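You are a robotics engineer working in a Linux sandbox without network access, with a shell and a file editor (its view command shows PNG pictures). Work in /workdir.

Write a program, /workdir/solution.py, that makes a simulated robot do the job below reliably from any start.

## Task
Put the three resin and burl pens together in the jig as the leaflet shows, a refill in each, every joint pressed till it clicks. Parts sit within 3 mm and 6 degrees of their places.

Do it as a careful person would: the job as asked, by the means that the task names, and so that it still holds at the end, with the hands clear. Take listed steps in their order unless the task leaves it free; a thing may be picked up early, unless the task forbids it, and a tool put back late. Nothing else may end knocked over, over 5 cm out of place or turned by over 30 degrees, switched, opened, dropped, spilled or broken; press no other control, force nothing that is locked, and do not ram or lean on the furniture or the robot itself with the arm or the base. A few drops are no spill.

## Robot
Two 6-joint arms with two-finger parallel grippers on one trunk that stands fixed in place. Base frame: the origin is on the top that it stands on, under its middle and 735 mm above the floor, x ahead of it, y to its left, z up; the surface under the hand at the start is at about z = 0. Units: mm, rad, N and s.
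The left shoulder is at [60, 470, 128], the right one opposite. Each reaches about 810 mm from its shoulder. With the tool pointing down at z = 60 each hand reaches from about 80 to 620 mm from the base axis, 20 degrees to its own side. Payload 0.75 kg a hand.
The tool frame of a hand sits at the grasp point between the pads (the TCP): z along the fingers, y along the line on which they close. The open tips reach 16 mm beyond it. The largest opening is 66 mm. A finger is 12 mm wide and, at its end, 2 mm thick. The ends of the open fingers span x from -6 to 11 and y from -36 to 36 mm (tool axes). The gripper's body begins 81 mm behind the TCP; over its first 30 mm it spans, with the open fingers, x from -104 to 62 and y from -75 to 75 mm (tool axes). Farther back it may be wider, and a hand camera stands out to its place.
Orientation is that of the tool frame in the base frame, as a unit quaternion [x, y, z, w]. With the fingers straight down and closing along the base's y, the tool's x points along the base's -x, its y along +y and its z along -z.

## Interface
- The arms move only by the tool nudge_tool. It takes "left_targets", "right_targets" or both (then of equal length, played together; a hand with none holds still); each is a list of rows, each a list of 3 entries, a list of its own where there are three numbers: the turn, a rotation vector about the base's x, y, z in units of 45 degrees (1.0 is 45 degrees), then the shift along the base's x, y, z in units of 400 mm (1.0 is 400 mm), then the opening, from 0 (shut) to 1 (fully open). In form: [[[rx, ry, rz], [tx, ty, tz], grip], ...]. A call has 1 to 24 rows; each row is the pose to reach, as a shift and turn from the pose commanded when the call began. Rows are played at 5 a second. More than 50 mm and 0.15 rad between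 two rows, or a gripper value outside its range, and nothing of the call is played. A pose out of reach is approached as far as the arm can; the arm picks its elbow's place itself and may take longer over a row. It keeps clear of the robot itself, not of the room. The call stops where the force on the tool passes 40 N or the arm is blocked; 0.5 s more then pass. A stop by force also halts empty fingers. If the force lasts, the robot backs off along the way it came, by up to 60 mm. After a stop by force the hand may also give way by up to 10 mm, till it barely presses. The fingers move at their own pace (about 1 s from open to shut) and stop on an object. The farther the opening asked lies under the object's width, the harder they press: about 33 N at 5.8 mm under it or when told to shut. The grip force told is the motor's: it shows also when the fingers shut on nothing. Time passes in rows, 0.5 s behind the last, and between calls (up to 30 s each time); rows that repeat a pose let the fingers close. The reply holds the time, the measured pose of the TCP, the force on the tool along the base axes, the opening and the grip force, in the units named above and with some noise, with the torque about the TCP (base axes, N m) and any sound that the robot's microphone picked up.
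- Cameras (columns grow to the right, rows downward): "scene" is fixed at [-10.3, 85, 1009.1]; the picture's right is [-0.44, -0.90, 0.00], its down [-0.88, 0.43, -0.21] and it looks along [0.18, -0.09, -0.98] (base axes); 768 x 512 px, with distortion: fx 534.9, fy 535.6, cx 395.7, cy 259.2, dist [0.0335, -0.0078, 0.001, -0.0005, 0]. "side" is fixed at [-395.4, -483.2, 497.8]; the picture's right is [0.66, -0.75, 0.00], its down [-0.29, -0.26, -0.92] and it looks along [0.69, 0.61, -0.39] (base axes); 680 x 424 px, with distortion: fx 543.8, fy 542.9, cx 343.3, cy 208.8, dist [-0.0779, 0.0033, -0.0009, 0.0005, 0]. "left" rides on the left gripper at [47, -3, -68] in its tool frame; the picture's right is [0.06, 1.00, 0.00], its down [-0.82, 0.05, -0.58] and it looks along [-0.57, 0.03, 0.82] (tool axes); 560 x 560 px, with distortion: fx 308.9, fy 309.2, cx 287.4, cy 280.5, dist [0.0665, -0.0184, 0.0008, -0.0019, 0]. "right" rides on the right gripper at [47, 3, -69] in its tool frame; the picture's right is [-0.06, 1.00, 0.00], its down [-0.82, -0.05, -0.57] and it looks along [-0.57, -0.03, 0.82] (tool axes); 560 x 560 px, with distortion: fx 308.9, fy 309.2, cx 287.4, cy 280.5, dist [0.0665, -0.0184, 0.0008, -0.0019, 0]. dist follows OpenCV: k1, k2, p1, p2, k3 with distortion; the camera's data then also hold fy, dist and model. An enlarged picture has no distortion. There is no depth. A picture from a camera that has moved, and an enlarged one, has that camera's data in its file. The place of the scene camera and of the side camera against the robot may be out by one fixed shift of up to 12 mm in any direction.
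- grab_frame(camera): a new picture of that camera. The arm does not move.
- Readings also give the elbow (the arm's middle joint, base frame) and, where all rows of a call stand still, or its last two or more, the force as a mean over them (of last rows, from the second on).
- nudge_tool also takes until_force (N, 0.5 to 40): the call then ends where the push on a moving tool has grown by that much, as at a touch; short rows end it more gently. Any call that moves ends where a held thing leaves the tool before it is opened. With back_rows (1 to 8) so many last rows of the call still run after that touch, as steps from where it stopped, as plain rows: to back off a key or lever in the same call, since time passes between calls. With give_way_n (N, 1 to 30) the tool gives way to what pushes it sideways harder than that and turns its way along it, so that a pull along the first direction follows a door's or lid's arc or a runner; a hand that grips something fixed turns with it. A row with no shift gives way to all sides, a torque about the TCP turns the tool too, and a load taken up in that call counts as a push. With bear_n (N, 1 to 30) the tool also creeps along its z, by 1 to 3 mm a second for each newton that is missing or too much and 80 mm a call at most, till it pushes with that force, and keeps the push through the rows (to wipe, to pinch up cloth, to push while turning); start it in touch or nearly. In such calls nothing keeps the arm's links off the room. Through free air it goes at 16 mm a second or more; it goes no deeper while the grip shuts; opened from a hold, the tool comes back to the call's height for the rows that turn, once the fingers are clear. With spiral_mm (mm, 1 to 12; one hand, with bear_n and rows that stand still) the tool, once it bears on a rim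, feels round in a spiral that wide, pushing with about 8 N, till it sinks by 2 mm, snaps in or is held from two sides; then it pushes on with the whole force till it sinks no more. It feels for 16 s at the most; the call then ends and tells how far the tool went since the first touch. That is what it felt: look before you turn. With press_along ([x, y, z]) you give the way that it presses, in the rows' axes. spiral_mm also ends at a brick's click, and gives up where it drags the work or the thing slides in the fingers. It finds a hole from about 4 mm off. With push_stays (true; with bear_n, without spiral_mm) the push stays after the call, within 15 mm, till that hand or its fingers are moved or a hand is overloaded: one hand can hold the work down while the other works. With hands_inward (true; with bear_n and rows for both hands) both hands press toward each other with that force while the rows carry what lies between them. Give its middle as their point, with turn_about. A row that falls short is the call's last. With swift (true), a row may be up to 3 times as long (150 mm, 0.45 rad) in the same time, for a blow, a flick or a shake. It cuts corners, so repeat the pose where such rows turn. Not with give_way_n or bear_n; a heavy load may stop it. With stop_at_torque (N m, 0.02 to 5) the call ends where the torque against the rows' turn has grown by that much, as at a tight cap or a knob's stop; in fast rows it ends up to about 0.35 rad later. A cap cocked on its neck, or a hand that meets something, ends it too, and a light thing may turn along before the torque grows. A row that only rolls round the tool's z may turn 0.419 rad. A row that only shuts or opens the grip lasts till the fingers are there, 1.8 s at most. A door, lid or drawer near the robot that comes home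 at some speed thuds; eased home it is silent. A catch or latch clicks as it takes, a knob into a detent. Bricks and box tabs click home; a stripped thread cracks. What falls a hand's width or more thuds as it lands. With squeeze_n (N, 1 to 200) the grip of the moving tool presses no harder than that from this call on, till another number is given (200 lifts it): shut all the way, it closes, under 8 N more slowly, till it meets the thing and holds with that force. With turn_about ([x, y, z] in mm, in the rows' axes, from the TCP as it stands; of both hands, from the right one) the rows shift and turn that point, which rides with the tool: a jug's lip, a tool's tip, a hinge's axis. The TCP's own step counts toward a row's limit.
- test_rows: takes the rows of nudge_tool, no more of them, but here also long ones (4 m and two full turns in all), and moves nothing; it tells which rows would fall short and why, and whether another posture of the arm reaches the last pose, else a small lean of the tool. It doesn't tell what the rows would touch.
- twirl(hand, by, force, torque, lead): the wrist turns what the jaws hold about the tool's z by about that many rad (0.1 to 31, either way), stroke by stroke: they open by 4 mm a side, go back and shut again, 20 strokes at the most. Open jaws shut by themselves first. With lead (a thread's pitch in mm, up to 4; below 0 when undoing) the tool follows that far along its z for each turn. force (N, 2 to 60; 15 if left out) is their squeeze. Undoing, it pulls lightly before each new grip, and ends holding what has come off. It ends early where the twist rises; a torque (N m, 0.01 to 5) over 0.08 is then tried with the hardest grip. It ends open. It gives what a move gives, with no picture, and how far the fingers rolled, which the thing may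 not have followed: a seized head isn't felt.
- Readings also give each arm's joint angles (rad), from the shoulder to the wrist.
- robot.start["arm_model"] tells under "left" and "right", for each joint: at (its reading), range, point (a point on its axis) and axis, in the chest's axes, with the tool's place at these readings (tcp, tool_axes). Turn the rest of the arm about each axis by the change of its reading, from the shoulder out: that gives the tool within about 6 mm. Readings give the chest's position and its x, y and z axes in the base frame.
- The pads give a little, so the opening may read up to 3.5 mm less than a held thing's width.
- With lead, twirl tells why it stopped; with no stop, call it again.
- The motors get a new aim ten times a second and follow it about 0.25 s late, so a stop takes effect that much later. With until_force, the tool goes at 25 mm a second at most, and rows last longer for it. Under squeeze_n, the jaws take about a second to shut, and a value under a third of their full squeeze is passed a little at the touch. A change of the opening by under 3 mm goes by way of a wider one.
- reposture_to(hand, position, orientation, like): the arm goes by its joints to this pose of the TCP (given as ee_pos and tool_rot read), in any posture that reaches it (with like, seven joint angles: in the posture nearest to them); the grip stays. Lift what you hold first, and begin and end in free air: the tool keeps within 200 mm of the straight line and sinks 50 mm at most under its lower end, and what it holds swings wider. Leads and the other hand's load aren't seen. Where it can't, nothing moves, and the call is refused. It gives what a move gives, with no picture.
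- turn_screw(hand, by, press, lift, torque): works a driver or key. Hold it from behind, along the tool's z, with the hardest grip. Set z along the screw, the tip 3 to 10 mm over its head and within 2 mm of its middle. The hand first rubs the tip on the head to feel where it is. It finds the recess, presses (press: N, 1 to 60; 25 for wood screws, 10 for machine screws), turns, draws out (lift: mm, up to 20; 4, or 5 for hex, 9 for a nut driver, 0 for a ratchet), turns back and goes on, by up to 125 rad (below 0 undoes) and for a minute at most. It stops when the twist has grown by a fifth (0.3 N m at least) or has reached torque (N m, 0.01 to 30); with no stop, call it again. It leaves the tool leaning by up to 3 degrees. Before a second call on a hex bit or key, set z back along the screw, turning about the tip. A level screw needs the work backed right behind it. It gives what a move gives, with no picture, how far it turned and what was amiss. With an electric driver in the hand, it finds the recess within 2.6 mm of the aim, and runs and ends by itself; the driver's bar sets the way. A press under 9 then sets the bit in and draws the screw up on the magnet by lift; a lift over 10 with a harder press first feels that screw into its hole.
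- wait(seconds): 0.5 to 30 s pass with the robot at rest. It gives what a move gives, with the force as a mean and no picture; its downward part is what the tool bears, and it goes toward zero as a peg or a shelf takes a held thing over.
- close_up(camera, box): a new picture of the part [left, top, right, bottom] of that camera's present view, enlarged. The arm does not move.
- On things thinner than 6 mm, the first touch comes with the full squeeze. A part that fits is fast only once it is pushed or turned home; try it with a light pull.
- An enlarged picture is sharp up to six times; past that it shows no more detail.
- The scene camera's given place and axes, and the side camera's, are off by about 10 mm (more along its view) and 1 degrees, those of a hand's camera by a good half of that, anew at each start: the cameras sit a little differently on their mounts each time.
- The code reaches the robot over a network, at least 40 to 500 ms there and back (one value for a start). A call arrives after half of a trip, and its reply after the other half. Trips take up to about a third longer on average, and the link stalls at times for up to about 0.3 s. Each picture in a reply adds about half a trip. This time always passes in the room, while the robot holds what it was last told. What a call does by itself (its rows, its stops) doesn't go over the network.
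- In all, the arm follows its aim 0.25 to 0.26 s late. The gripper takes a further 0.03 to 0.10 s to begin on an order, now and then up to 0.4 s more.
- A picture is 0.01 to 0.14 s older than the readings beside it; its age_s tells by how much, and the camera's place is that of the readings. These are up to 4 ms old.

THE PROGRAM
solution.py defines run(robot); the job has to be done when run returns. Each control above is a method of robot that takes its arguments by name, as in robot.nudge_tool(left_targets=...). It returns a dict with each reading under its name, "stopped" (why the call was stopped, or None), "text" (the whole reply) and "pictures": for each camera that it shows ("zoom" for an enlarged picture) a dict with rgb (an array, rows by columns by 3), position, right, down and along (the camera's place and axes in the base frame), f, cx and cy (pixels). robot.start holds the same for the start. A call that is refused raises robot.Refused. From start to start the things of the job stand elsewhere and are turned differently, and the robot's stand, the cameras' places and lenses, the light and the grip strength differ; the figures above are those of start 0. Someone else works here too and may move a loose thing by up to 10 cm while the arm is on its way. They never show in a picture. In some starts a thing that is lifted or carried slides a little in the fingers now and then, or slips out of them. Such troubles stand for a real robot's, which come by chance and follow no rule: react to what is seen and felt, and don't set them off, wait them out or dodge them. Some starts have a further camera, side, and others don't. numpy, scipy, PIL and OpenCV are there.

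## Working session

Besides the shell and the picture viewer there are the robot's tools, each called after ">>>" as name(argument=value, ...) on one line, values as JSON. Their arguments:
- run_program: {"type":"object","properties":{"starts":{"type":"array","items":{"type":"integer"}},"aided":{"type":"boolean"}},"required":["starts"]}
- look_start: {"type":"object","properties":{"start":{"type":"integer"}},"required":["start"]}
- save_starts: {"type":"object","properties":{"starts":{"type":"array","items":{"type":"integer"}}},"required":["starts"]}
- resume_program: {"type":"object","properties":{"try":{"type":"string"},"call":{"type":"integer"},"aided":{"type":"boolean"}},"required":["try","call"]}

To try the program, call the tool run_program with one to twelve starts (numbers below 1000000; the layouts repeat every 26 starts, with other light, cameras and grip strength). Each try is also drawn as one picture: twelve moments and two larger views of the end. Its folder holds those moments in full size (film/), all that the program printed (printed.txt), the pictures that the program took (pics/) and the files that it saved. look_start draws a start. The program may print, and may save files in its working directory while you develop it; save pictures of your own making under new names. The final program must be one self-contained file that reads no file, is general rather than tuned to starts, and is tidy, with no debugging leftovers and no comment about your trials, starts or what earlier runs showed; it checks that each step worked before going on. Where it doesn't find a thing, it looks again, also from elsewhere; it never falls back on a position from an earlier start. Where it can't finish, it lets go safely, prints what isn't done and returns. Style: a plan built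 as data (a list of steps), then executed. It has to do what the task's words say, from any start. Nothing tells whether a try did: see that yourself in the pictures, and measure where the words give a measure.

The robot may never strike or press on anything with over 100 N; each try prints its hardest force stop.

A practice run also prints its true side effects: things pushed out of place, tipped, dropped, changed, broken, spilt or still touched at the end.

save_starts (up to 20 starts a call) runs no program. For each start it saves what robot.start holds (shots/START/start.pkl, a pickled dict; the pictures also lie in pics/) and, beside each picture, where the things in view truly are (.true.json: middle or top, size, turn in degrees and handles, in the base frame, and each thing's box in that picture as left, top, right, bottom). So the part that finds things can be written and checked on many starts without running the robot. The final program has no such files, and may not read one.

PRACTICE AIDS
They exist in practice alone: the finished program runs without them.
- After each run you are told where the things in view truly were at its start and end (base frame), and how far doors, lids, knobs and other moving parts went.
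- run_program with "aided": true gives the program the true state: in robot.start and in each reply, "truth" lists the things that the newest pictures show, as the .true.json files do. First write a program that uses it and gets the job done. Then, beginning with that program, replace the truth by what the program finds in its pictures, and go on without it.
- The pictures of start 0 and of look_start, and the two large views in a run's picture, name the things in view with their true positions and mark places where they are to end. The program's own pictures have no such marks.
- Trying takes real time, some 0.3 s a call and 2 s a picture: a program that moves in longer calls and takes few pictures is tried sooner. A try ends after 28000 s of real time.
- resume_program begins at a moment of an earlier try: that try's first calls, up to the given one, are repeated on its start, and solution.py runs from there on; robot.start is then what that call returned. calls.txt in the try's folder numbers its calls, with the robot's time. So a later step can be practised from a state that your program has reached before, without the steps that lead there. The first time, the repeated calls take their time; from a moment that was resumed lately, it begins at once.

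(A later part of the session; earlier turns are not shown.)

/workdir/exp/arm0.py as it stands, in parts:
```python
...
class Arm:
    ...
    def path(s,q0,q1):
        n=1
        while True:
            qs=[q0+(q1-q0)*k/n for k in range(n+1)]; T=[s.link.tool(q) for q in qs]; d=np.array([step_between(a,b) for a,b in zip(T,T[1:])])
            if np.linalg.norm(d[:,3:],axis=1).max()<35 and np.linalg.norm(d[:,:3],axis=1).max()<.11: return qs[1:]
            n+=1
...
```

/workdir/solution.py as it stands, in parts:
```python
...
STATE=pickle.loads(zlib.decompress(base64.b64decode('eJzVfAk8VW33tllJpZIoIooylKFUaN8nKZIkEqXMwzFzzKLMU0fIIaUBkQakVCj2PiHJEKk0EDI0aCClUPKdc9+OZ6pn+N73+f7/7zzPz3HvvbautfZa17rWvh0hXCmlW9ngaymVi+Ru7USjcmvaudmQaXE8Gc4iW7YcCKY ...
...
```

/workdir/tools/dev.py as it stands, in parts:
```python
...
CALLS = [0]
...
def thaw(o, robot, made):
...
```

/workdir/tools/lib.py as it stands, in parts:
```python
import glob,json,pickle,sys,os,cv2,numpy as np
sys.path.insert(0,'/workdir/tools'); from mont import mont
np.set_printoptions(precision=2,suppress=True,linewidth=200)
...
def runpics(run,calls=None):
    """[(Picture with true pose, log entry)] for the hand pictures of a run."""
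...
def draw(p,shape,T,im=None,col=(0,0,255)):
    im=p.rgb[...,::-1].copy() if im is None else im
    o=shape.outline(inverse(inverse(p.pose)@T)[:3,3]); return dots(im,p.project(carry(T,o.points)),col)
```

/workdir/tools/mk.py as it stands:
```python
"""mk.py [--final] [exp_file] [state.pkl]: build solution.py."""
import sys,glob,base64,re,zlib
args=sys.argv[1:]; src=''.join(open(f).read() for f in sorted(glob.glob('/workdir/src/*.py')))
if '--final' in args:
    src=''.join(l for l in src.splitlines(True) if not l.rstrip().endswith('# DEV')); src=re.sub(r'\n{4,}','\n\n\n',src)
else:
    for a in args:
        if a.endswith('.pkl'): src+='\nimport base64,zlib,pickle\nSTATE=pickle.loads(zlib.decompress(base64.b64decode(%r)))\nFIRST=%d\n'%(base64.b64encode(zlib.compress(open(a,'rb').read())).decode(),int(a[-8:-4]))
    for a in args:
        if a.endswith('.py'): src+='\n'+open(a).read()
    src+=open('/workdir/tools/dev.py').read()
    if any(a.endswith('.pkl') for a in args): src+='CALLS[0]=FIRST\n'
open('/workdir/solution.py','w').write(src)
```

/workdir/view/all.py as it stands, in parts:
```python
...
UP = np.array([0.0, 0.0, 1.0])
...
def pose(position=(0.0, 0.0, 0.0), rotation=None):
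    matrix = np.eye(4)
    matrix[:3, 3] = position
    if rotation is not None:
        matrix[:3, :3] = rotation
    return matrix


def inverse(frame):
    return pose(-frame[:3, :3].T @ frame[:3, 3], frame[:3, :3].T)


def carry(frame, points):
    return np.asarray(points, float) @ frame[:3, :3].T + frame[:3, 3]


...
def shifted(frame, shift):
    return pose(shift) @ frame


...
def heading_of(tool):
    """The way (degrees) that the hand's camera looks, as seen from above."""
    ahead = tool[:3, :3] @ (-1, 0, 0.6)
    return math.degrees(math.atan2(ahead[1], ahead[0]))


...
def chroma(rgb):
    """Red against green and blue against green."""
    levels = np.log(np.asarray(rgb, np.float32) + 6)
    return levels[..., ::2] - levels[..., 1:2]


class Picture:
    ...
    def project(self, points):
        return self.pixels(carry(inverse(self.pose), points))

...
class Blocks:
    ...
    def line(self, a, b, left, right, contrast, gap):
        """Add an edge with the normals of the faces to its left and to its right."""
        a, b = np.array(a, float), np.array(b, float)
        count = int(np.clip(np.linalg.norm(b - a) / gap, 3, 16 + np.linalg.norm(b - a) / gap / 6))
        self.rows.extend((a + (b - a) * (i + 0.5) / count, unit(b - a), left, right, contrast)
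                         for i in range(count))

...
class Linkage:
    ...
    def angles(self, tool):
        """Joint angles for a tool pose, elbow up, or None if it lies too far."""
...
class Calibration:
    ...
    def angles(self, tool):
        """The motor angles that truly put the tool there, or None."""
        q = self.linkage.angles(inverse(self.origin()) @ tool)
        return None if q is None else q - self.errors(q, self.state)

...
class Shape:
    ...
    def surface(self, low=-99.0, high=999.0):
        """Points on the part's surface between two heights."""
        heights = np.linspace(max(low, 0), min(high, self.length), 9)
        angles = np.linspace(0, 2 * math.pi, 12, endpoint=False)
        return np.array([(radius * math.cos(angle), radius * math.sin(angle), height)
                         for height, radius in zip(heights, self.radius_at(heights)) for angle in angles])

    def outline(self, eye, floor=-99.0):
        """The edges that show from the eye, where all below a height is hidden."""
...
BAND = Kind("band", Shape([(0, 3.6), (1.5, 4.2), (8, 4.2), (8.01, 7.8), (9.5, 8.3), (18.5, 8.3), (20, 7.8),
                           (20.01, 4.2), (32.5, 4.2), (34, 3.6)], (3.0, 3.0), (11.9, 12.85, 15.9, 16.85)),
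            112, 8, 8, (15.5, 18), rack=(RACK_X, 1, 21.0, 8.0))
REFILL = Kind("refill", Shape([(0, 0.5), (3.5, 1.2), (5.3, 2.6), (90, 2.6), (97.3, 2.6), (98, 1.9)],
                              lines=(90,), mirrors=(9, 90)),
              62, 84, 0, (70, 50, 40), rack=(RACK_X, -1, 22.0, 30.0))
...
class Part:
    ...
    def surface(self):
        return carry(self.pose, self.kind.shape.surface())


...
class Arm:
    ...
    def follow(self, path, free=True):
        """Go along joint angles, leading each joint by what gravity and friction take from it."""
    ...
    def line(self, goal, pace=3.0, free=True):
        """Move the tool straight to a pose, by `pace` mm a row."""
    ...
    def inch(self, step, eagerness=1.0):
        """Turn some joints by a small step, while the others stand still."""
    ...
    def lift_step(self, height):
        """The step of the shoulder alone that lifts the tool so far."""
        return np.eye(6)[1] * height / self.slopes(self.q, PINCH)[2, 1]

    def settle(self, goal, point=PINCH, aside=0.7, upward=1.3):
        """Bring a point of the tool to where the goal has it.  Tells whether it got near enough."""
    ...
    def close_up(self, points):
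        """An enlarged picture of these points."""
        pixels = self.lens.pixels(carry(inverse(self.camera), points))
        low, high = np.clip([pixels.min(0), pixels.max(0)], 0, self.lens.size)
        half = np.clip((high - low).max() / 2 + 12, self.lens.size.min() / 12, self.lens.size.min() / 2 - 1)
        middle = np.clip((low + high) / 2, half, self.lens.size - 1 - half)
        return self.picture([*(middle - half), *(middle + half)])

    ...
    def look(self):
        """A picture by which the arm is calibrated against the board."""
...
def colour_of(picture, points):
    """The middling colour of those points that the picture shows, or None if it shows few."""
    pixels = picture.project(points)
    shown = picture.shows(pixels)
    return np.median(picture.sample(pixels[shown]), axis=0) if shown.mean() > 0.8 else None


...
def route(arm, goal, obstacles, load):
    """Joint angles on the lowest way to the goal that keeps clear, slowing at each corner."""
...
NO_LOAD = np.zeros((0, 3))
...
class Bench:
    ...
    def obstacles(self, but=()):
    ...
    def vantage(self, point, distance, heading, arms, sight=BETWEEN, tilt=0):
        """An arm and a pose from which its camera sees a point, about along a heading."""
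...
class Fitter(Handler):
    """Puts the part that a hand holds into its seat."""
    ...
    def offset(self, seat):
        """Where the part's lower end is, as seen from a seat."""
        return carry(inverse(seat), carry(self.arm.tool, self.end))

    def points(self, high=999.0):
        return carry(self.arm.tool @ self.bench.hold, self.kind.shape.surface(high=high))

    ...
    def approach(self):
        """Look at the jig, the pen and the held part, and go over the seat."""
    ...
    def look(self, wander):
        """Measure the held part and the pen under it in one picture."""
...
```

View /workdir/view/m.png

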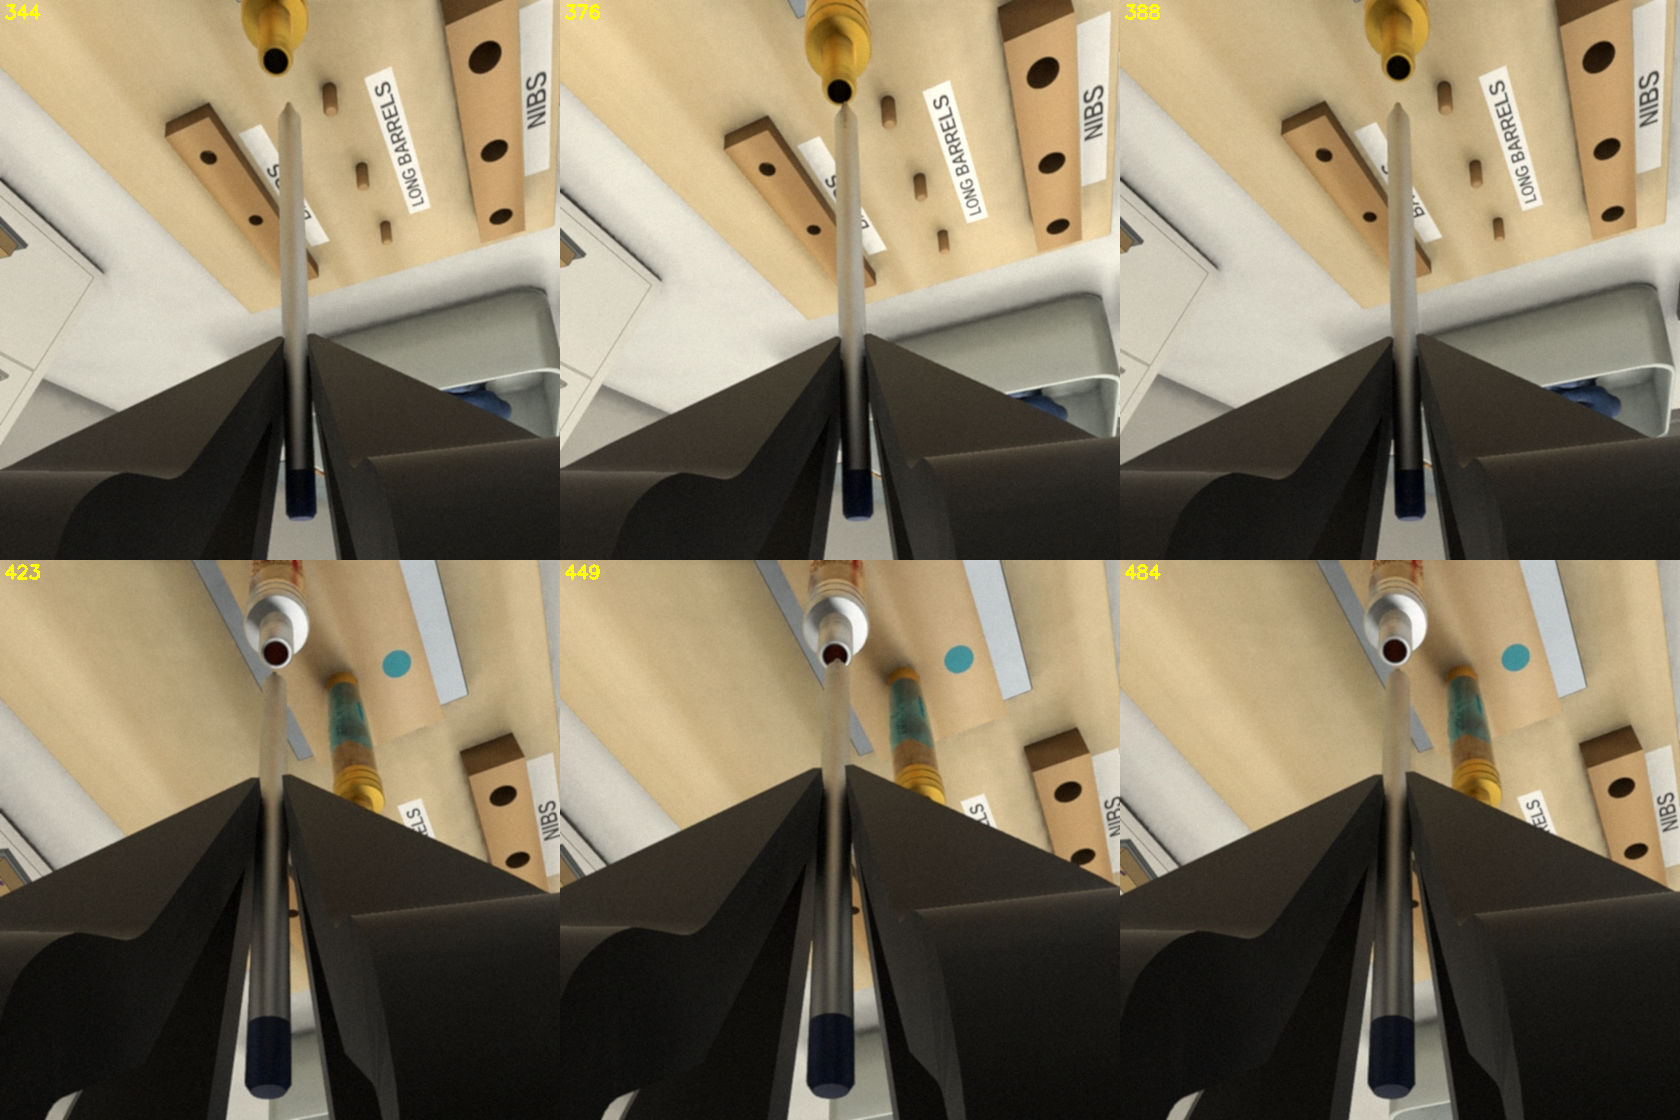

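```bash
cd /workdir && cat tools/lib.py | head -60; cat > /tmp/tip.py <<'E'
import sys; sys.path.insert(0,'/workdir/tools')
from lib import *
ims=[]
for p,e in runpics('029_start0',{341,344,376,388,418,421,423,449,484}):
    fits=[T for n,T in e['fits'] if n.startswith('held')]
    if not fits or e['box'] is None: continue
    T=fits[0]; eye=carry(inverse(T),p.pose[:3,3]); print(e['call'],'eye in part',eye, 'f',p.focal, p.size)
    for h in (2,94):
        c=p.project(carry(T,(0,0,h))); s=8 if h==2 else 4; r=200//s
        x0,y0=int(c[0]-r),int(c[1]-r)
        M=np.array([[s,0,-x0*s+s/2-.5],[0,s,-y0*s+s/2-.5]],float)
        im=cv2.warpAffine(p.rgb[...,::-1],M,(400,400),flags=cv2.INTER_CUBIC)
        o=REFILL.shape.outline(eye)
        for q in p.project(carry(T,o.points)): cv2.circle(im,tuple(int(v) for v in M@(*q,1)),2,(0,0,255),-1)
        cv2.putText(im,str(e['call']),(4,18),0,.6,(0,255,255),2); ims.append(im)
ims=ims[:16]
while len(ims)%4: ims.append(ims[0]*0)
cv2.imwrite('/workdir/view/m.png',np.vstack([np.hstack(ims[i:i+4]) for i in range(0,len(ims),4)]))
E
python3 /tmp/tip.py
```

```text
import glob,json,pickle,sys,os,cv2,numpy as np
sys.path.insert(0,'/workdir/tools'); from mont import mont
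np.set_printoptions(precision=2,suppress=True,linewidth=200)
exec(compile(''.join(open(f).read() for f in sorted(glob.glob('/workdir/src/*.py'))),'/workdir/view/all.py','exec'))
open('/workdir/view/all.py','w').write(''.join(open(f).read() for f in sorted(glob.glob('/workdir/src/*.py'))))
NOTES=[]
def note(*a): NOTES.append(a)
def loadpic(f,balance=1.0):
    d=json.load(open(f.replace('.png','.json'))); d['rgb']=cv2.imread(f)[...,::-1].copy(); return Picture(d,balance)
def truth(s):
    return json.load(open(f'/workdir/shots/{s}/pics/000_scene.true.json'))['things']
def dyof(s): return [t for t in truth(s) if t['name']=='gold nib'][0]['centre'][1]-160
def dots(im,px,col=(0,0,255),r=1):
    for u in np.reshape(px,(-1,2)):
        if np.all(np.abs(u)<5000): cv2.circle(im,tuple(np.round(u*16).astype(int).tolist()),int(r*16),col,-1,cv2.LINE_AA,4)
    return im
def runpics(run,calls=None):
    """[(Picture with true pose, log entry)] for the hand pictures of a run."""
    log=pickle.load(open(f'/workdir/runs/{run}/log.pkl','rb')); ents=[e for e in log if e['kind']=='pic']; out=[]
    files=[f for f in sorted(glob.glob(f'/workdir/runs/{run}/pics/*.json'),key=lambda f:int(os.path.basename(f).split('_')[0])) if 'true' not in f and not os.path.basename(f).startswith('000')]
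    for e in ents:
        while files:
            f=files.pop(0); d=json.load(open(f))
            if np.linalg.norm(np.array(d['position'])-e['told'][:3,3])<.02 and ('zoom' in f)==(e['box'] is not None):
                if calls is not None and e['call'] not in calls: break
                p=loadpic(f[:-5]+'.png',e.get('balance',1.0)); p.pose=e['pose']; p.file=f[:-5]+'.png'; hide_fingers(p,e['mount'],e['width']); out.append((p,e)); break
    return out
_st=pickle.load(open('/workdir/shots/0/start.pkl','rb')); LINK={h:Linkage(_st['arm_model'][h],_st['chest position']) for h in('left','right')}
def flat(p,P,axis=(0,0,1),z=(-5,60),w=14,s=12):
    a=unit(np.array(axis,float)); P=np.array(P,float); u=unit(np.cross(a,p.pose[:3,3]-P))
    zz,xx=np.meshgrid(np.arange(z[1],z[0],-1/s),np.arange(-w,w,1/s),indexing='ij')
    im=p.sample(p.project(P+zz[...,None]*a+xx[...,None]*u),p.rgb)[...,::-1].copy(); o=im.copy()
    for x in range(-w,w+1,2): cv2.line(o,(int((x+w)*s),0),(int((x+w)*s),im.shape[0]),(255,255,255) if x%10 else (0,0,255),1)
    for k in range(int(z[0]),int(z[1])+1):
        if k%2==0: cv2.line(o,(0,int((z[1]-k)*s)),(im.shape[1],int((z[1]-k)*s)),(255,255,255) if k%10 else (0,0,255),1)
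    im=cv2.addWeighted(im,.75,o,.25,0)
    for k in range(int(z[0]),int(z[1])+1):
        if k%10==0: cv2.putText(im,str(k),(0,int((z[1]-k)*s)),0,.45,(0,0,255),1)
    return im
def side_by_side(ims,f='/workdir/view/m.png'):
    h=max(i.shape[0] for i in ims); cv2.imwrite(f,np.hstack([np.pad(i,((0,h-i.shape[0]),(0,4),(0,0))) for i in ims]))
def stack(*items):
    prof=[]
    for i,(sh,z0) in enumerate(items):
        lo=0 if i==0 else max(0,cut-z0); nxt=items[i+1] if i+1<len(items) else None
        zs=np.unique(np.r_[sh.profile[:,0]+z0]); prof.append((sh,z0)); cut=0
    zs=np.unique(np.concatenate([np.r_[sh.profile[:,0]+z0,z0-.01,z0+sh.length+.01] for sh,z0 in items])); zs=zs[(zs>=0)&(zs<=max(z0+sh.length for sh,z0 in items))]
    return Shape(np.c_[zs,np.max([sh.radius_at(zs-z0) for sh,z0 in items],0)],(0,items[-1][0].bores[1]))
def draw(p,shape,T,im=None,col=(0,0,255)):
    im=p.rgb[...,::-1].copy() if im is None else im
    o=shape.outline(inverse(inverse(p.pose)@T)[:3,3]); return dots(im,p.project(carry(T,o.points)),col)
341 eye in part [-82.99   6.82 111.92] f [603. 603.] [560 560]
344 eye in part [-83.06   6.83 111.91] f [491. 491.] [560 560]
376 eye in part [-83.08   6.82 111.96] f [491.2 491.2] [560 560]
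388 eye in part [-83.11   6.83 111.88] f [491. 491.] [560 560]
418 eye in part [-59.84   6.97 123.65] f [666.3 666.3] [560 560]
421 eye in part [-60.07   7.   123.6 ] f [545.4 545.4] [560 560]
423 eye in part [-60.02   7.01 123.66] f [559. 559.] [560 560]
449 eye in part [-60.2    7.01 123.48] f [575. 575.] [560 560]
484 eye in part [-59.98   7.01 123.65] f [563.8 563.8] [560 560]
```

View /workdir/view/m.png

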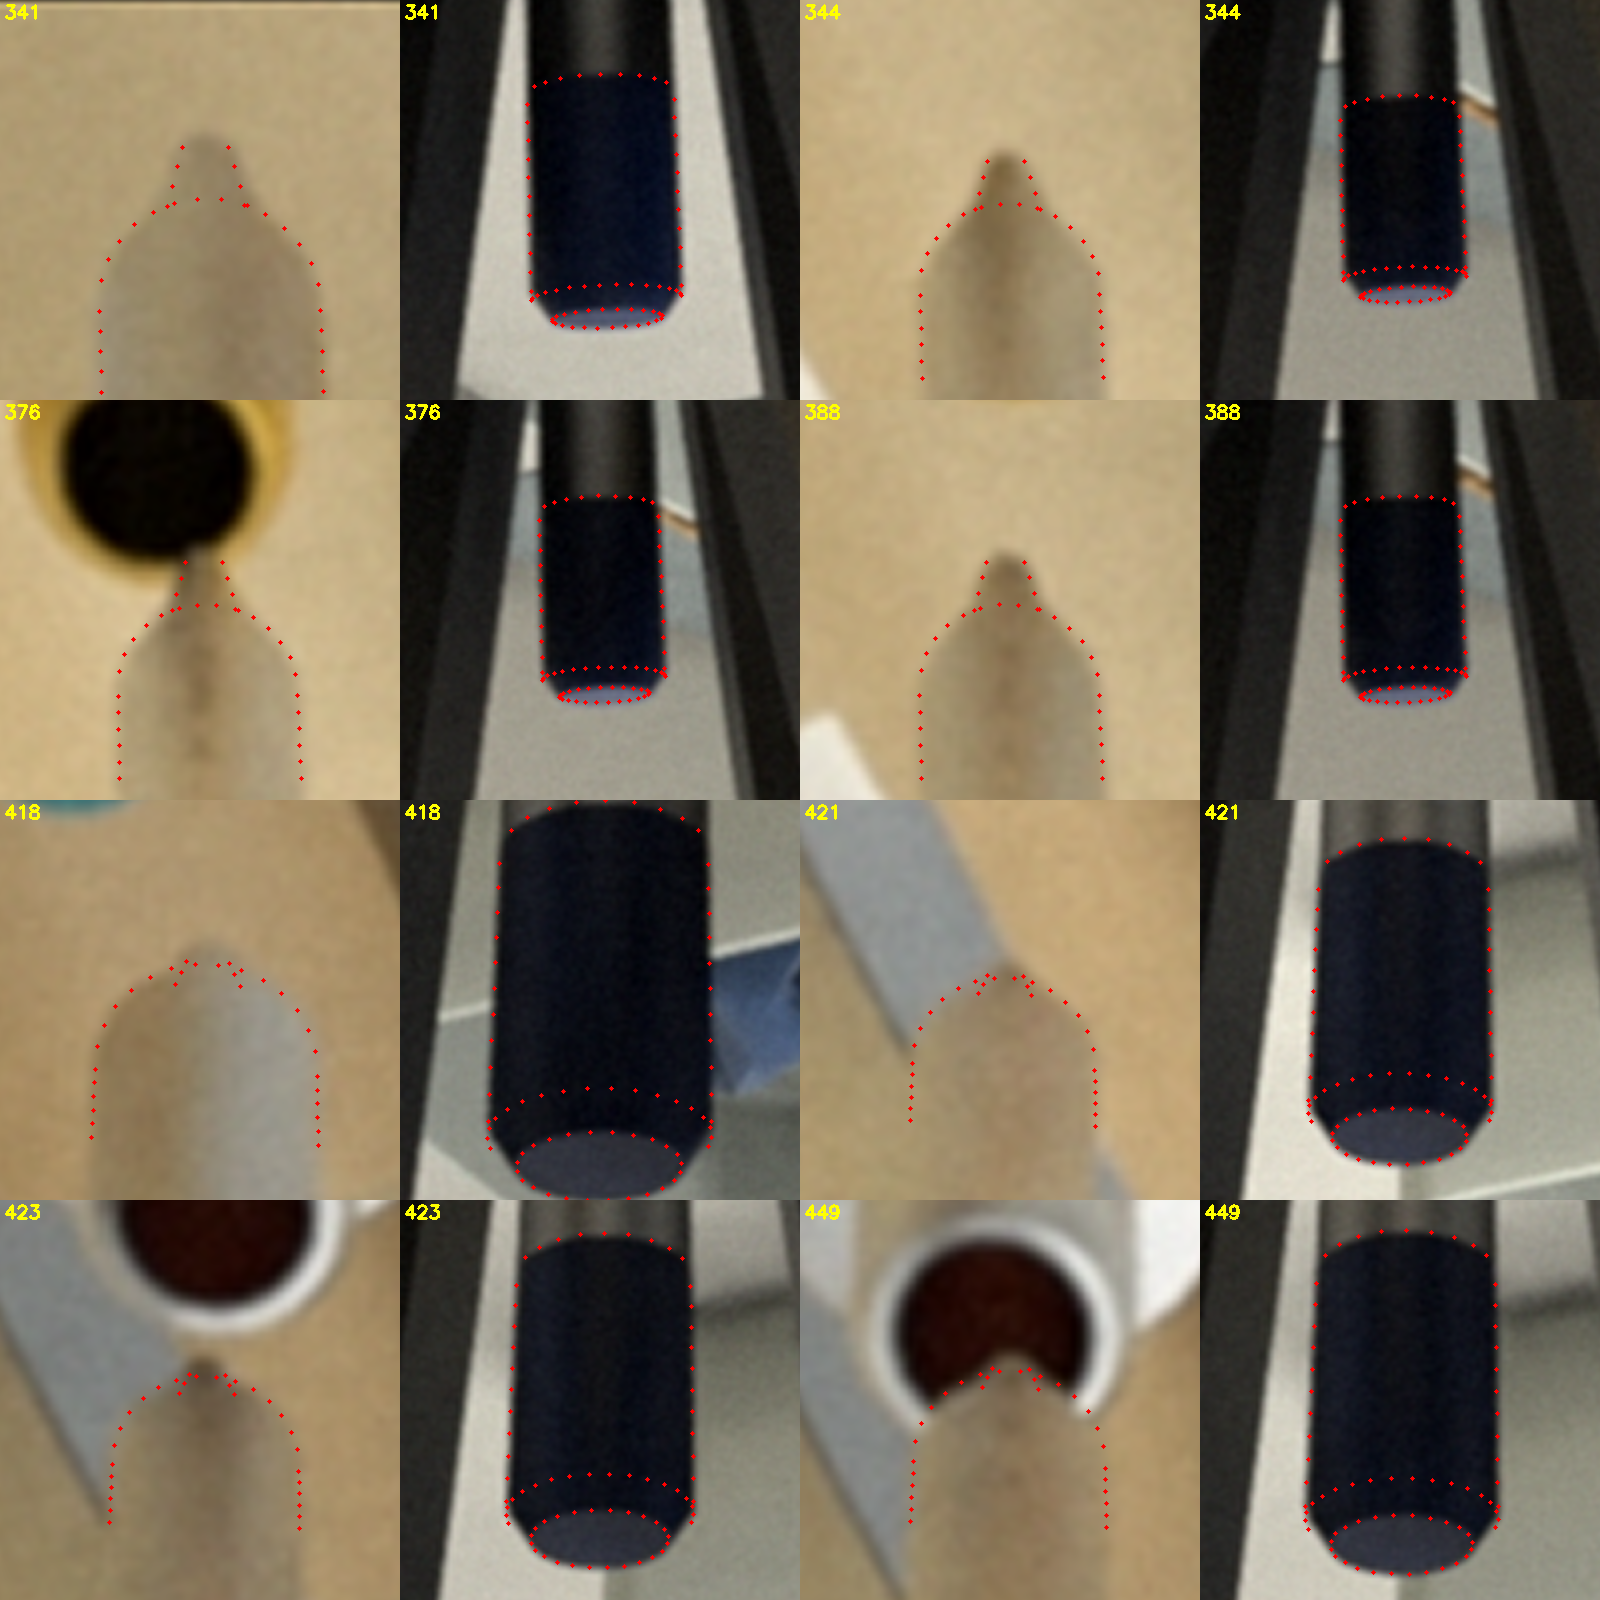

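```bash
cd /workdir && cat exp/r1.py; cat > exp/r6.py <<'E'

def run(robot):
    bench = thaw(STATE, robot, {})
    pen = "teal"; part = bench.held
    f = Fitter(bench, pen); arm = f.arm; f.approach()
    f.points = lambda high=0: Fitter.points(f)
    other = [a for a in bench.arms if a is not arm][0]
    h = heading_of(arm.tool); print("heading", h)
    d = np.array([math.cos(math.radians(h)), math.sin(math.radians(h)), 0]); n = np.cross(UP, d)
    mouth = carry(f.seat, UP * 84)
    a2, tool = bench.vantage(mouth, 250, h - 100, [other], tilt=35)
    print("other", heading_of(tool), tool[:3, 3])
    other.follow(route(other, other.angles(tool), bench.obstacles(), NO_LOAD)); bench.parked = []; other.look()
    box = mouth + 9 * np.vstack([np.eye(3), -np.eye(3)])
    def shots():
        for a in (arm, other):
            p = a.close_up(box); p.entry['fits'] += [("held teal refill", arm.tool @ bench.hold), ("gold band", f.base.pose)]
    def at(h, o, s=0): return shifted(f.tool(f.seat, 84 + h), o*d + s*n)
    f.look(1.0)
    for o in (0, -1, -2, 1):
        arm.line(at(6, o), 2)
        f.look(0.5)
        arm.settle(at(3, o), f.end, 0.4, 1.8); a = f.offset(f.seat); shots(); c = CALLS[0]
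        arm.inch(arm.lift_step(84 - 6 - a[2])); b = f.offset(f.seat); shots()
        print('TRY', pen, o, c, 'before', np.array([a@d, a@n, a[2]-84]), 'after', np.array([b@d, b@n, b[2]-84]))
        arm.inch(arm.lift_step(84 + 6 - b[2]))
E
python3 tools/mk.py exp/r6.py runs/029_start0/state_0338.pkl; head -3 runs/029_start0/calls.txt; grep -n "" runs/029_start0/calls.txt | sed -n '336,342p' | cut -c1-150
```

```text
def side_cam(bench, other, point, heading):
    tool = hand_pose((0,0,0), heading, 40)
    seen = other.calibration.mount()[:3,3] + 290*unit(np.array((-0.5,0,1.0)))
    tool = shifted(tool, point - carry(tool, seen))
    bench.parked=[a for a in bench.parked if a is not other]
    other.follow(route(other, other.angles(tool), bench.obstacles(), NO_LOAD))
    other.look()
def run(robot):
    bench = thaw(STATE, robot, {}); arm = bench.holder; part = bench.held; kind = REFILL; pen='red'
    other = [a for a in bench.arms if a is not arm][0]
    base = bench.part(BAND, pen); obstacles = bench.obstacles(but=bench.pen(pen))
    def seat():
        frame = advanced(base.pose, kind.seat - base.kind.seat)
        return frame_along(frame[:3, 3], frame[:3, 2], bench.jig[:3, 0])
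    def held_points(high=999.0):
        return carry(arm.tool @ bench.hold, kind.shape.surface(high=high))
    roll = best_roll(arm, kind, seat(), bench.hold, obstacles)[1]
    mouth = carry(seat(), UP * kind.entry)
    _, picture = bench.view(mouth, 230, heading_of(tool_for(seat(), bench.hold, roll)), [arm], sight=ASIDE, tilt=12)
    bench.measure_hold(arm.close_up(held_points()), 2.5)
    bench.measure(base, arm.close_up(base.surface()), 1.5)
    bench.travel(arm, tool_for(advanced(seat(), kind.entry + 20), bench.hold, roll))
    picture = arm.close_up(np.vstack([held_points(45), base.surface()]))
    bench.measure_hold(picture, 0.7); bench.measure(base, picture, 0.7)
    side_cam(bench, other, mouth, -45)
    tip = bench.hold[:3,3]
    def both(tag):
        print(tag, 'call', CALLS[0]+1, 'tip', carry(inverse(seat()), carry(arm.tool, tip)) - (0,0,kind.entry), 'axis', np.degrees((inverse(seat())@arm.tool@bench.hold)[:2,2]))
        arm.close_up(np.vstack([held_points(15), mouth - 12 * UP])); other.close_up(mouth + 12*np.vstack([np.eye(3),-np.eye(3)]))
    for k in range(4):
        start = tool_for(advanced(seat(), kind.entry + 1.5), bench.hold, roll)
        arm.line(start, 2); arm.settle(start, tip, 0.5); both('hover')
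        arm.line(advanced(start @ bench.hold, -6) @ inverse(bench.hold), 0.5, free=False); both('down')
        arm.line(advanced(start @ bench.hold, 8) @ inverse(bench.hold), 1.5, free=False)
1 3.8 s reposture_to
2 9.1 s nudge_tool
3 9.9 s reposture_to
336:336 595.8 s nudge_tool
337:337 597.1 s nudge_tool
338:338 602.0 s nudge_tool
339:339 606.3 s nudge_tool
340:340 606.4 s grab_frame
341:341 606.7 s close_up
342:342 607.0 s close_up
```

>>> resume_program(try="029_start0", call=338)

```text
start 0: the program ran to its end; ended at 752 s after 91 calls; force stops 0; side effects: pn refill teal is still touched; picture: runs/030_start0/film.png
truly, at the start (base frame, mm): gold nib middle [217.0, 185.0, 41.0], turned -90.0 degrees; ink refill middle [363.0, -136.0, 71.0], turned -90.0 degrees; silver nib middle [217.0, 237.0, 41.0], turned -90.0 degrees; ink refill middle [364.0, -188.0, 71.0], turned -90.0 degrees; black nib middle [217.0, 289.0, 41.0], turned -90.0 degrees; ink refill middle [364.0, -239.0, 71.0], turned -90.0 degrees; long teal barrel middle [118.0, 171.0, 29.0], turned -33.0 degrees; gold band middle [363.0, 289.0, 38.0], turned -90.0 degrees; short teal barrel middle [410.0, -177.0, 39.0], turned 100.0 degrees; gold clip cap middle [215.0, -187.0, 46.0], turned -90.0 degrees; long red barrel middle [422.0, 290.0, 47.0], turned 25.0 degrees; silver band middle [363.0, 185.0, 38.0], turned -90.0 degrees; short red barrel middle [279.0, -313.0, 21.0], turned 137.0 degrees; silver clip cap middle [215.0, -239.0, 46.0], turned -90.0 degrees; long purple barrel middle [167.0, 58.0, 29.0], turned -35.0 degrees; black band middle [363.0, 237.0, 38.0], turned -90.0 degrees
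truly, at the end (base frame, mm): gold nib middle [271.0, 87.0, 49.0], turned -96.0 degrees; ink refill middle [272.0, 90.0, 197.0], turned -35.0 degrees; silver nib middle [271.0, 25.0, 49.0], turned -99.0 degrees; ink refill middle [364.0, -188.0, 71.0], turned -90.0 degrees; black nib middle [271.0, -37.0, 49.0], turned -118.0 degrees; ink refill middle [364.0, -239.0, 71.0], turned -90.0 degrees; long teal barrel middle [271.0, 87.0, 91.0], turned -25.0 degrees; gold band middle [271.0, 87.0, 129.0], turned -126.0 degrees; short teal barrel middle [410.0, -177.0, 39.0], turned 100.0 degrees; gold clip cap middle [215.0, -187.0, 46.0], turned -90.0 degrees; long red barrel middle [271.0, 25.0, 91.0], turned -13.0 degrees; silver band middle [271.0, 25.0, 129.0], turned -115.0 degrees; short red barrel middle [279.0, -313.0, 21.0], turned 137.0 degrees; silver clip cap middle [215.0, -239.0, 46.0], turned -90.0 degrees; long purple barrel middle [271.0, -37.0, 91.0], turned -53.0 degrees; black band middle [271.0, -37.0, 129.0], turned -115.0 degrees
heading 70.22772589418165
other -29.772274105818354 [-144.8  133.2  235.7]
TRY teal 0 361 before [ 0.3 -0.4  2.8] after [ 0.8 -0.1 -3.5]
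TRY teal -1 383 before [-1.2 -0.3  3. ] after [-0.3 -0.5 -2.3]
TRY teal -2 402 before [-2.  -0.2  1.7] after [-2.2 -0.  -3.7]
TRY teal 1 425 before [-0.7  0.3  1.6] after [ 1.   0.3 -0.4]
```

```bash
cd /workdir && cat > /tmp/tip2.py <<'E'
import sys; sys.path.insert(0,'/workdir/tools')
from lib import *
run=sys.argv[1]; ims=[]
for p,e in runpics(run):
    if e['box'] is None or len(e['fits'])!=2 or e['box'][2]-e['box'][0]>130: continue
    im=p.rgb[...,::-1].copy(); o=im.copy()
    for (n,T),k,c in zip(e['fits'],(REFILL,BAND),((0,0,255),(255,0,0))): draw(p,k.shape,T,o,c)
    o=o[100:460,100:460]; o=cv2.resize(o,(400,400)); cv2.putText(o,str(e['call']),(4,18),0,.6,(0,255,255),2); ims.append(o)
while len(ims)%4: ims.append(ims[0]*0)
cv2.imwrite('/workdir/view/m.png',np.vstack([np.hstack(ims[i:i+4]) for i in range(0,len(ims),4)]))
E
python3 /tmp/tip2.py 030_start0
```

```text
(no output)
```

View /workdir/view/m.png

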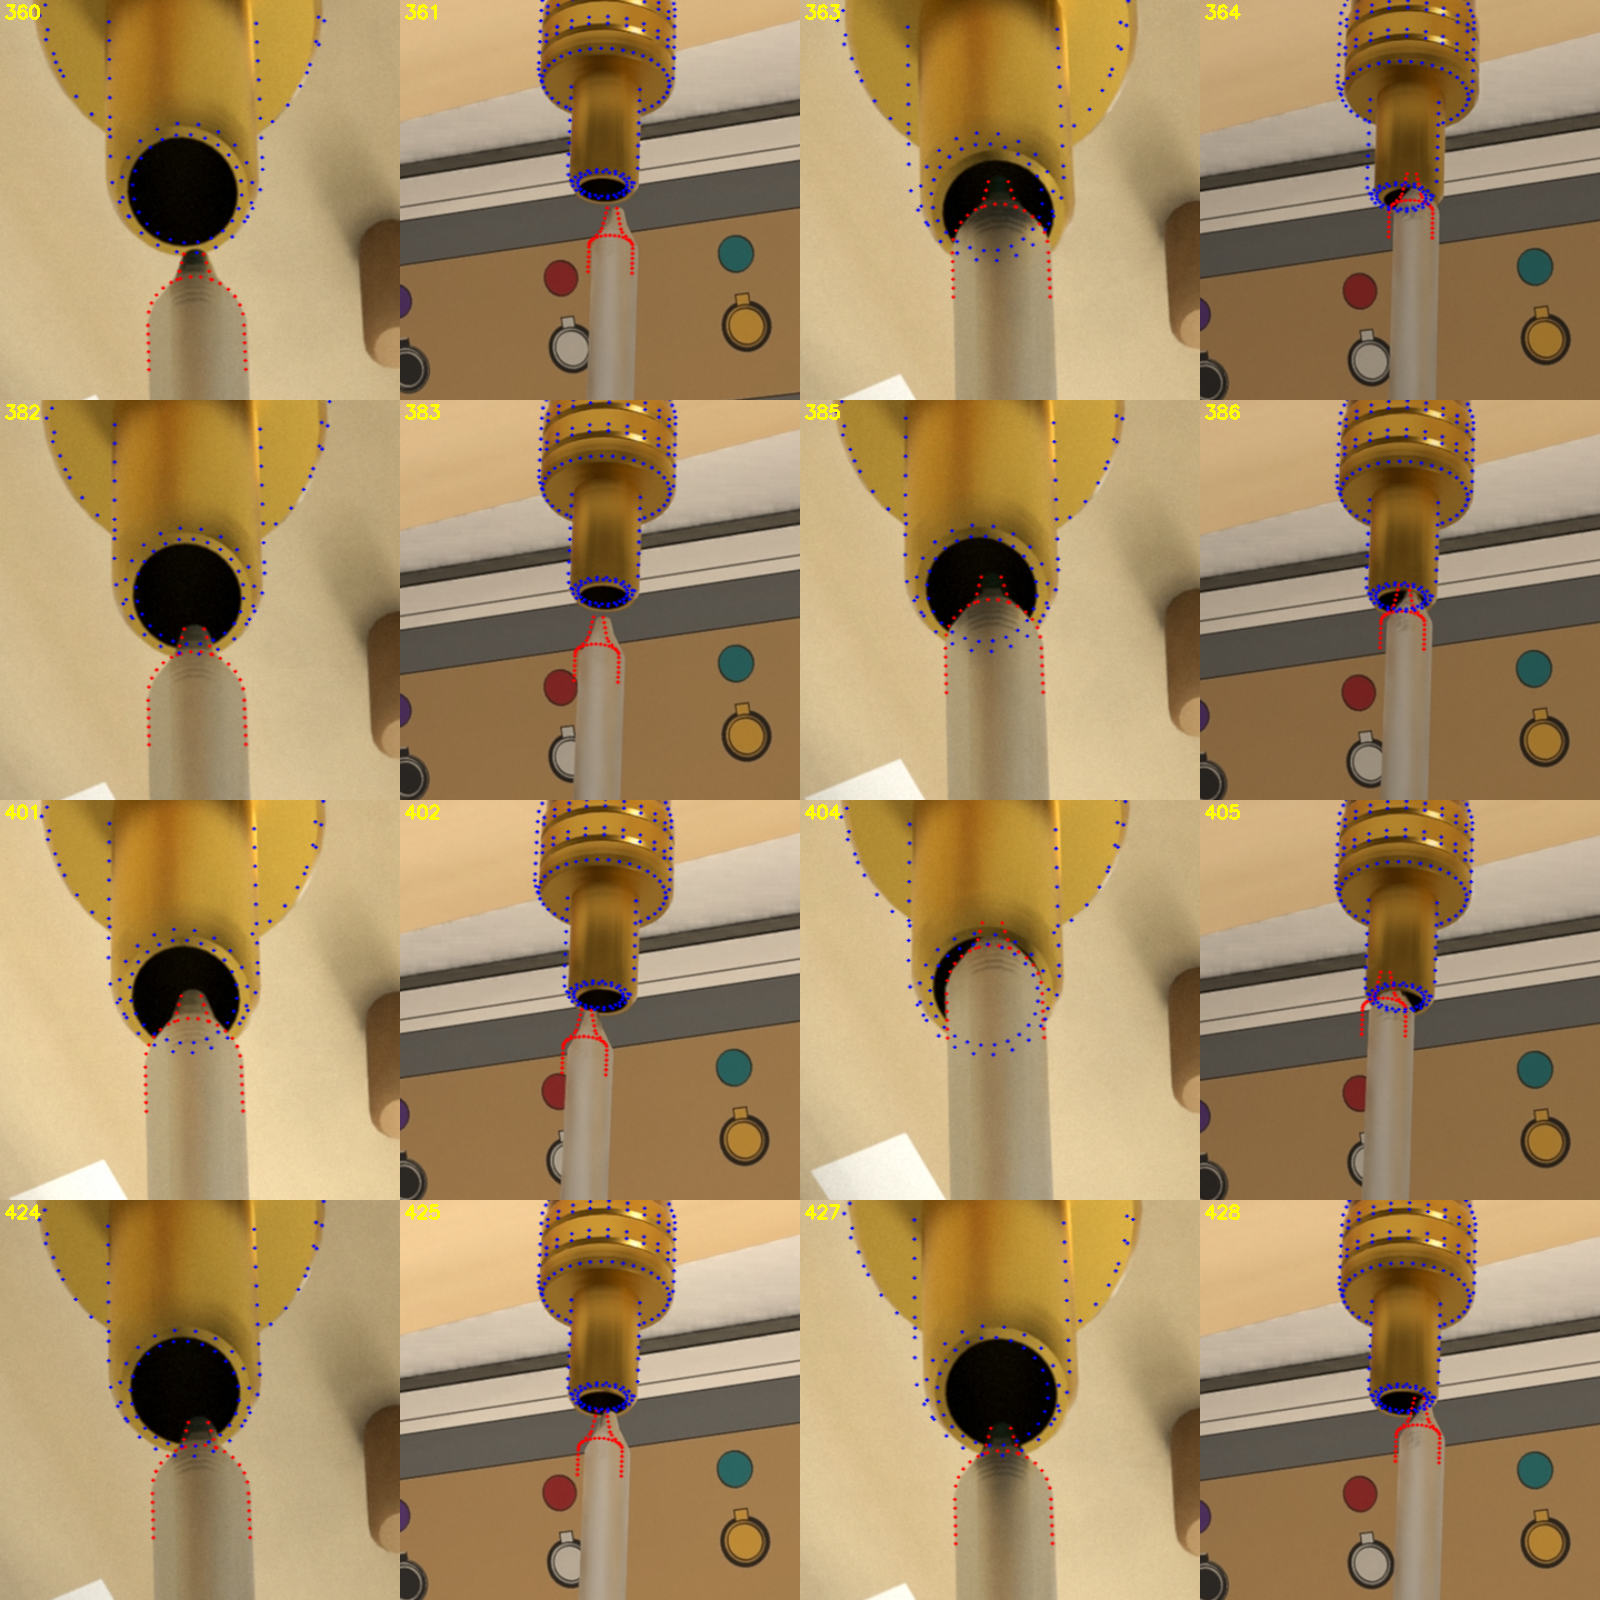

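```bash
cd /workdir && cat > /tmp/blue.py <<'E'
import sys; sys.path.insert(0,'/workdir/tools')
from lib import *
for run in ('029_start0','028_start0','028_start2','027_start0'):
  for p,e in runpics(run):
    for n,T in e['fits']:
        if n.endswith('refill'):
            c=colour_of(p,carry(T,REFILL.shape.surface(91.5,96.5)*(0.6,0.6,1)))
            print(run,e['call'],n,c,None if c is None else chroma(c))
E
python3 /tmp/blue.py; cat src/c_board.py | sed -n 1,60p
```

```text
029_start0 332 teal refill [42.96 52.27 87.23] [-0.17  0.47]
029_start0 334 teal refill [29.   37.54 70.43] [-0.22  0.56]
029_start0 341 held teal refill [ 7.5  13.04 30.22] [-0.34  0.64]
029_start0 344 held teal refill [ 5.54  7.78 13.96] [-0.18  0.37]
029_start0 346 held teal refill [ 6.39  8.38 17.28] [-0.15  0.48]
029_start0 376 held teal refill [ 6.13  8.25 16.84] [-0.16  0.47]
029_start0 388 held teal refill [ 6.2   7.99 16.64] [-0.14  0.48]
029_start0 403 teal refill [32.08 41.12 72.41] [-0.21  0.51]
029_start0 408 red refill [44.53 54.63 92.52] [-0.18  0.49]
029_start0 410 red refill [19.27 24.33 41.46] [-0.18  0.45]
029_start0 418 held red refill [ 9.73 12.36 22.08] [-0.15  0.42]
029_start0 421 held red refill [14.98 17.76 29.89] [-0.12  0.41]
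029_start0 423 held red refill [12.77 15.5  24.98] [-0.14  0.37]
029_start0 449 held red refill [13.45 16.33 26.38] [-0.14  0.37]
029_start0 484 held red refill [13.28 15.95 26.83] [-0.13  0.4 ]
029_start0 501 red refill [29.91  7.88  5.09] [ 0.95 -0.22]
029_start0 506 purple refill [44.69 54.71 88.63] [-0.18  0.44]
029_start0 508 purple refill [24.8  27.86 43.68] [-0.09  0.38]
028_start0 332 teal refill [48.07 54.68 88.31] [-0.12  0.44]
028_start0 334 teal refill [27.15 34.23 59.26] [-0.19  0.48]
028_start0 341 held teal refill None None
028_start0 344 held teal refill None None
028_start0 346 held teal refill None None
028_start0 355 held teal refill None None
028_start0 357 held teal refill None None
028_start0 371 red refill [46.22 57.67 97.05] [-0.2   0.48]
028_start0 373 red refill [26.81 35.73 67.38] [-0.24  0.56]
# ------------------------------------------------------------------------------------ the board

BOARD_TOP, JIG_TOP, HOLE_FLOOR = 18.0, 52.0, 28.0
HOLE_X, DOT_X, STATION_Y = -19.0, -43.0, (62.0, 0.0, -62.0)
RACK_X, RACK_Y = 73.0, (160.0, 212.0, 264.0)

WOODEN, GREY, DARKER, WHITE, LIGHTER = ((1, 0, -1), (-1, 0, 1), (-0.33, -0.34, -0.33), (0, 0, 1),
                                        (0.33, 0.34, 0.33))
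PAINTED = (0.0, 0.0, 0.0)
WOOD_CHROMA = np.array([0.09, -0.205])

# Lower corner, upper corner, and how the block stands out from what lies round it.
BOARD = ((-109.8, -319.5, 0.0), (138.9, 319.5, BOARD_TOP), WOODEN)
RACKS = (((-87.0, 140.0, BOARD_TOP), (-59.0, 284.0, 41.2), DARKER),
         ((59.0, 140.0, BOARD_TOP), (87.0, 284.0, 29.0), DARKER),
         ((59.0, -284.0, BOARD_TOP), (87.0, -140.0, 51.8), DARKER))
JIG = (((-69.5, -104.6, BOARD_TOP), (19.4, 104.6, 25.9), GREY),
       ((-55.0, -95.0, 26.0), (5.0, 95.0, JIG_TOP), WOODEN))
LABELS = [((x - 7.05, y - 50.05, BOARD_TOP), (x + 7.05, y + 50.05, BOARD_TOP + 0.4), WHITE)
          for x in (-98.0, -25.0, 48.0) for y in (-212.0, 212.0)]
MARKS = [((x, y, z), radius, contrast) for y in STATION_Y
         for x, z, radius, contrast in ((HOLE_X, JIG_TOP, 6.75, DARKER),
                                        (DOT_X, JIG_TOP + 0.3, 5.85, PAINTED))]


class Blocks:
    """The edges of blocks and of round marks on them.  Called with an eye, it gives their outline."""

    def __init__(self, blocks, marks=(), screens=(), gap=3.0):
        self.screens, self.rows = [*blocks, *screens], []
        sides = [(0, -1, 0), (1, 0, 0), (0, 1, 0), (-1, 0, 0)]
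        for low, high, contrast in blocks:
            height = high[2] - low[2]
            ring = [(low[0], low[1]), (high[0], low[1]), (high[0], high[1]), (low[0], high[1])]
            for i, (a, b) in enumerate(zip(ring, ring[1:] + ring[:1])):
                self.line((*a, high[2]), (*b, high[2]), UP, sides[i] if height > 1 else -UP, contrast, gap)
                if height > 1:
                    self.line((*b, low[2]), (*a, low[2]), -UP, sides[i], contrast, gap)
                if height > 10:
                    self.line((*a, high[2]), (*a, low[2]), sides[i], sides[i - 1], contrast, gap)
        for middle, radius, contrast in marks:
            for angle in np.arange(16) * math.pi / 8:
                out = np.array([math.cos(angle), math.sin(angle), 0])
                self.rows.append((middle + radius * out, np.cross(UP, out), UP, -UP, contrast))
        self.columns = [np.array(column, float) for column in zip(*self.rows)]

    def line(self, a, b, left, right, contrast, gap):
        """Add an edge with the normals of the faces to its left and to its right."""
        a, b = np.array(a, float), np.array(b, float)
        count = int(np.clip(np.linalg.norm(b - a) / gap, 3, 16 + np.linalg.norm(b - a) / gap / 6))
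        self.rows.extend((a + (b - a) * (i + 0.5) / count, unit(b - a), left, right, contrast)
                         for i in range(count))

    def __call__(self, eye):
        points, tangents, left, right, contrast = self.columns
        toward = unit(eye - points)
        facing_left, facing_right = (left * toward).sum(1), (right * toward).sum(1)
        rim = ((facing_left > 0) != (facing_right > 0)) & (np.maximum(facing_left, facing_right) > 0.15)
        crease = (facing_left > 0.15) & (facing_right > 0.15) & (left[:, 2] > 0.5)
        keep = (rim | crease) & ~behind(self.screens, points, eye)
```

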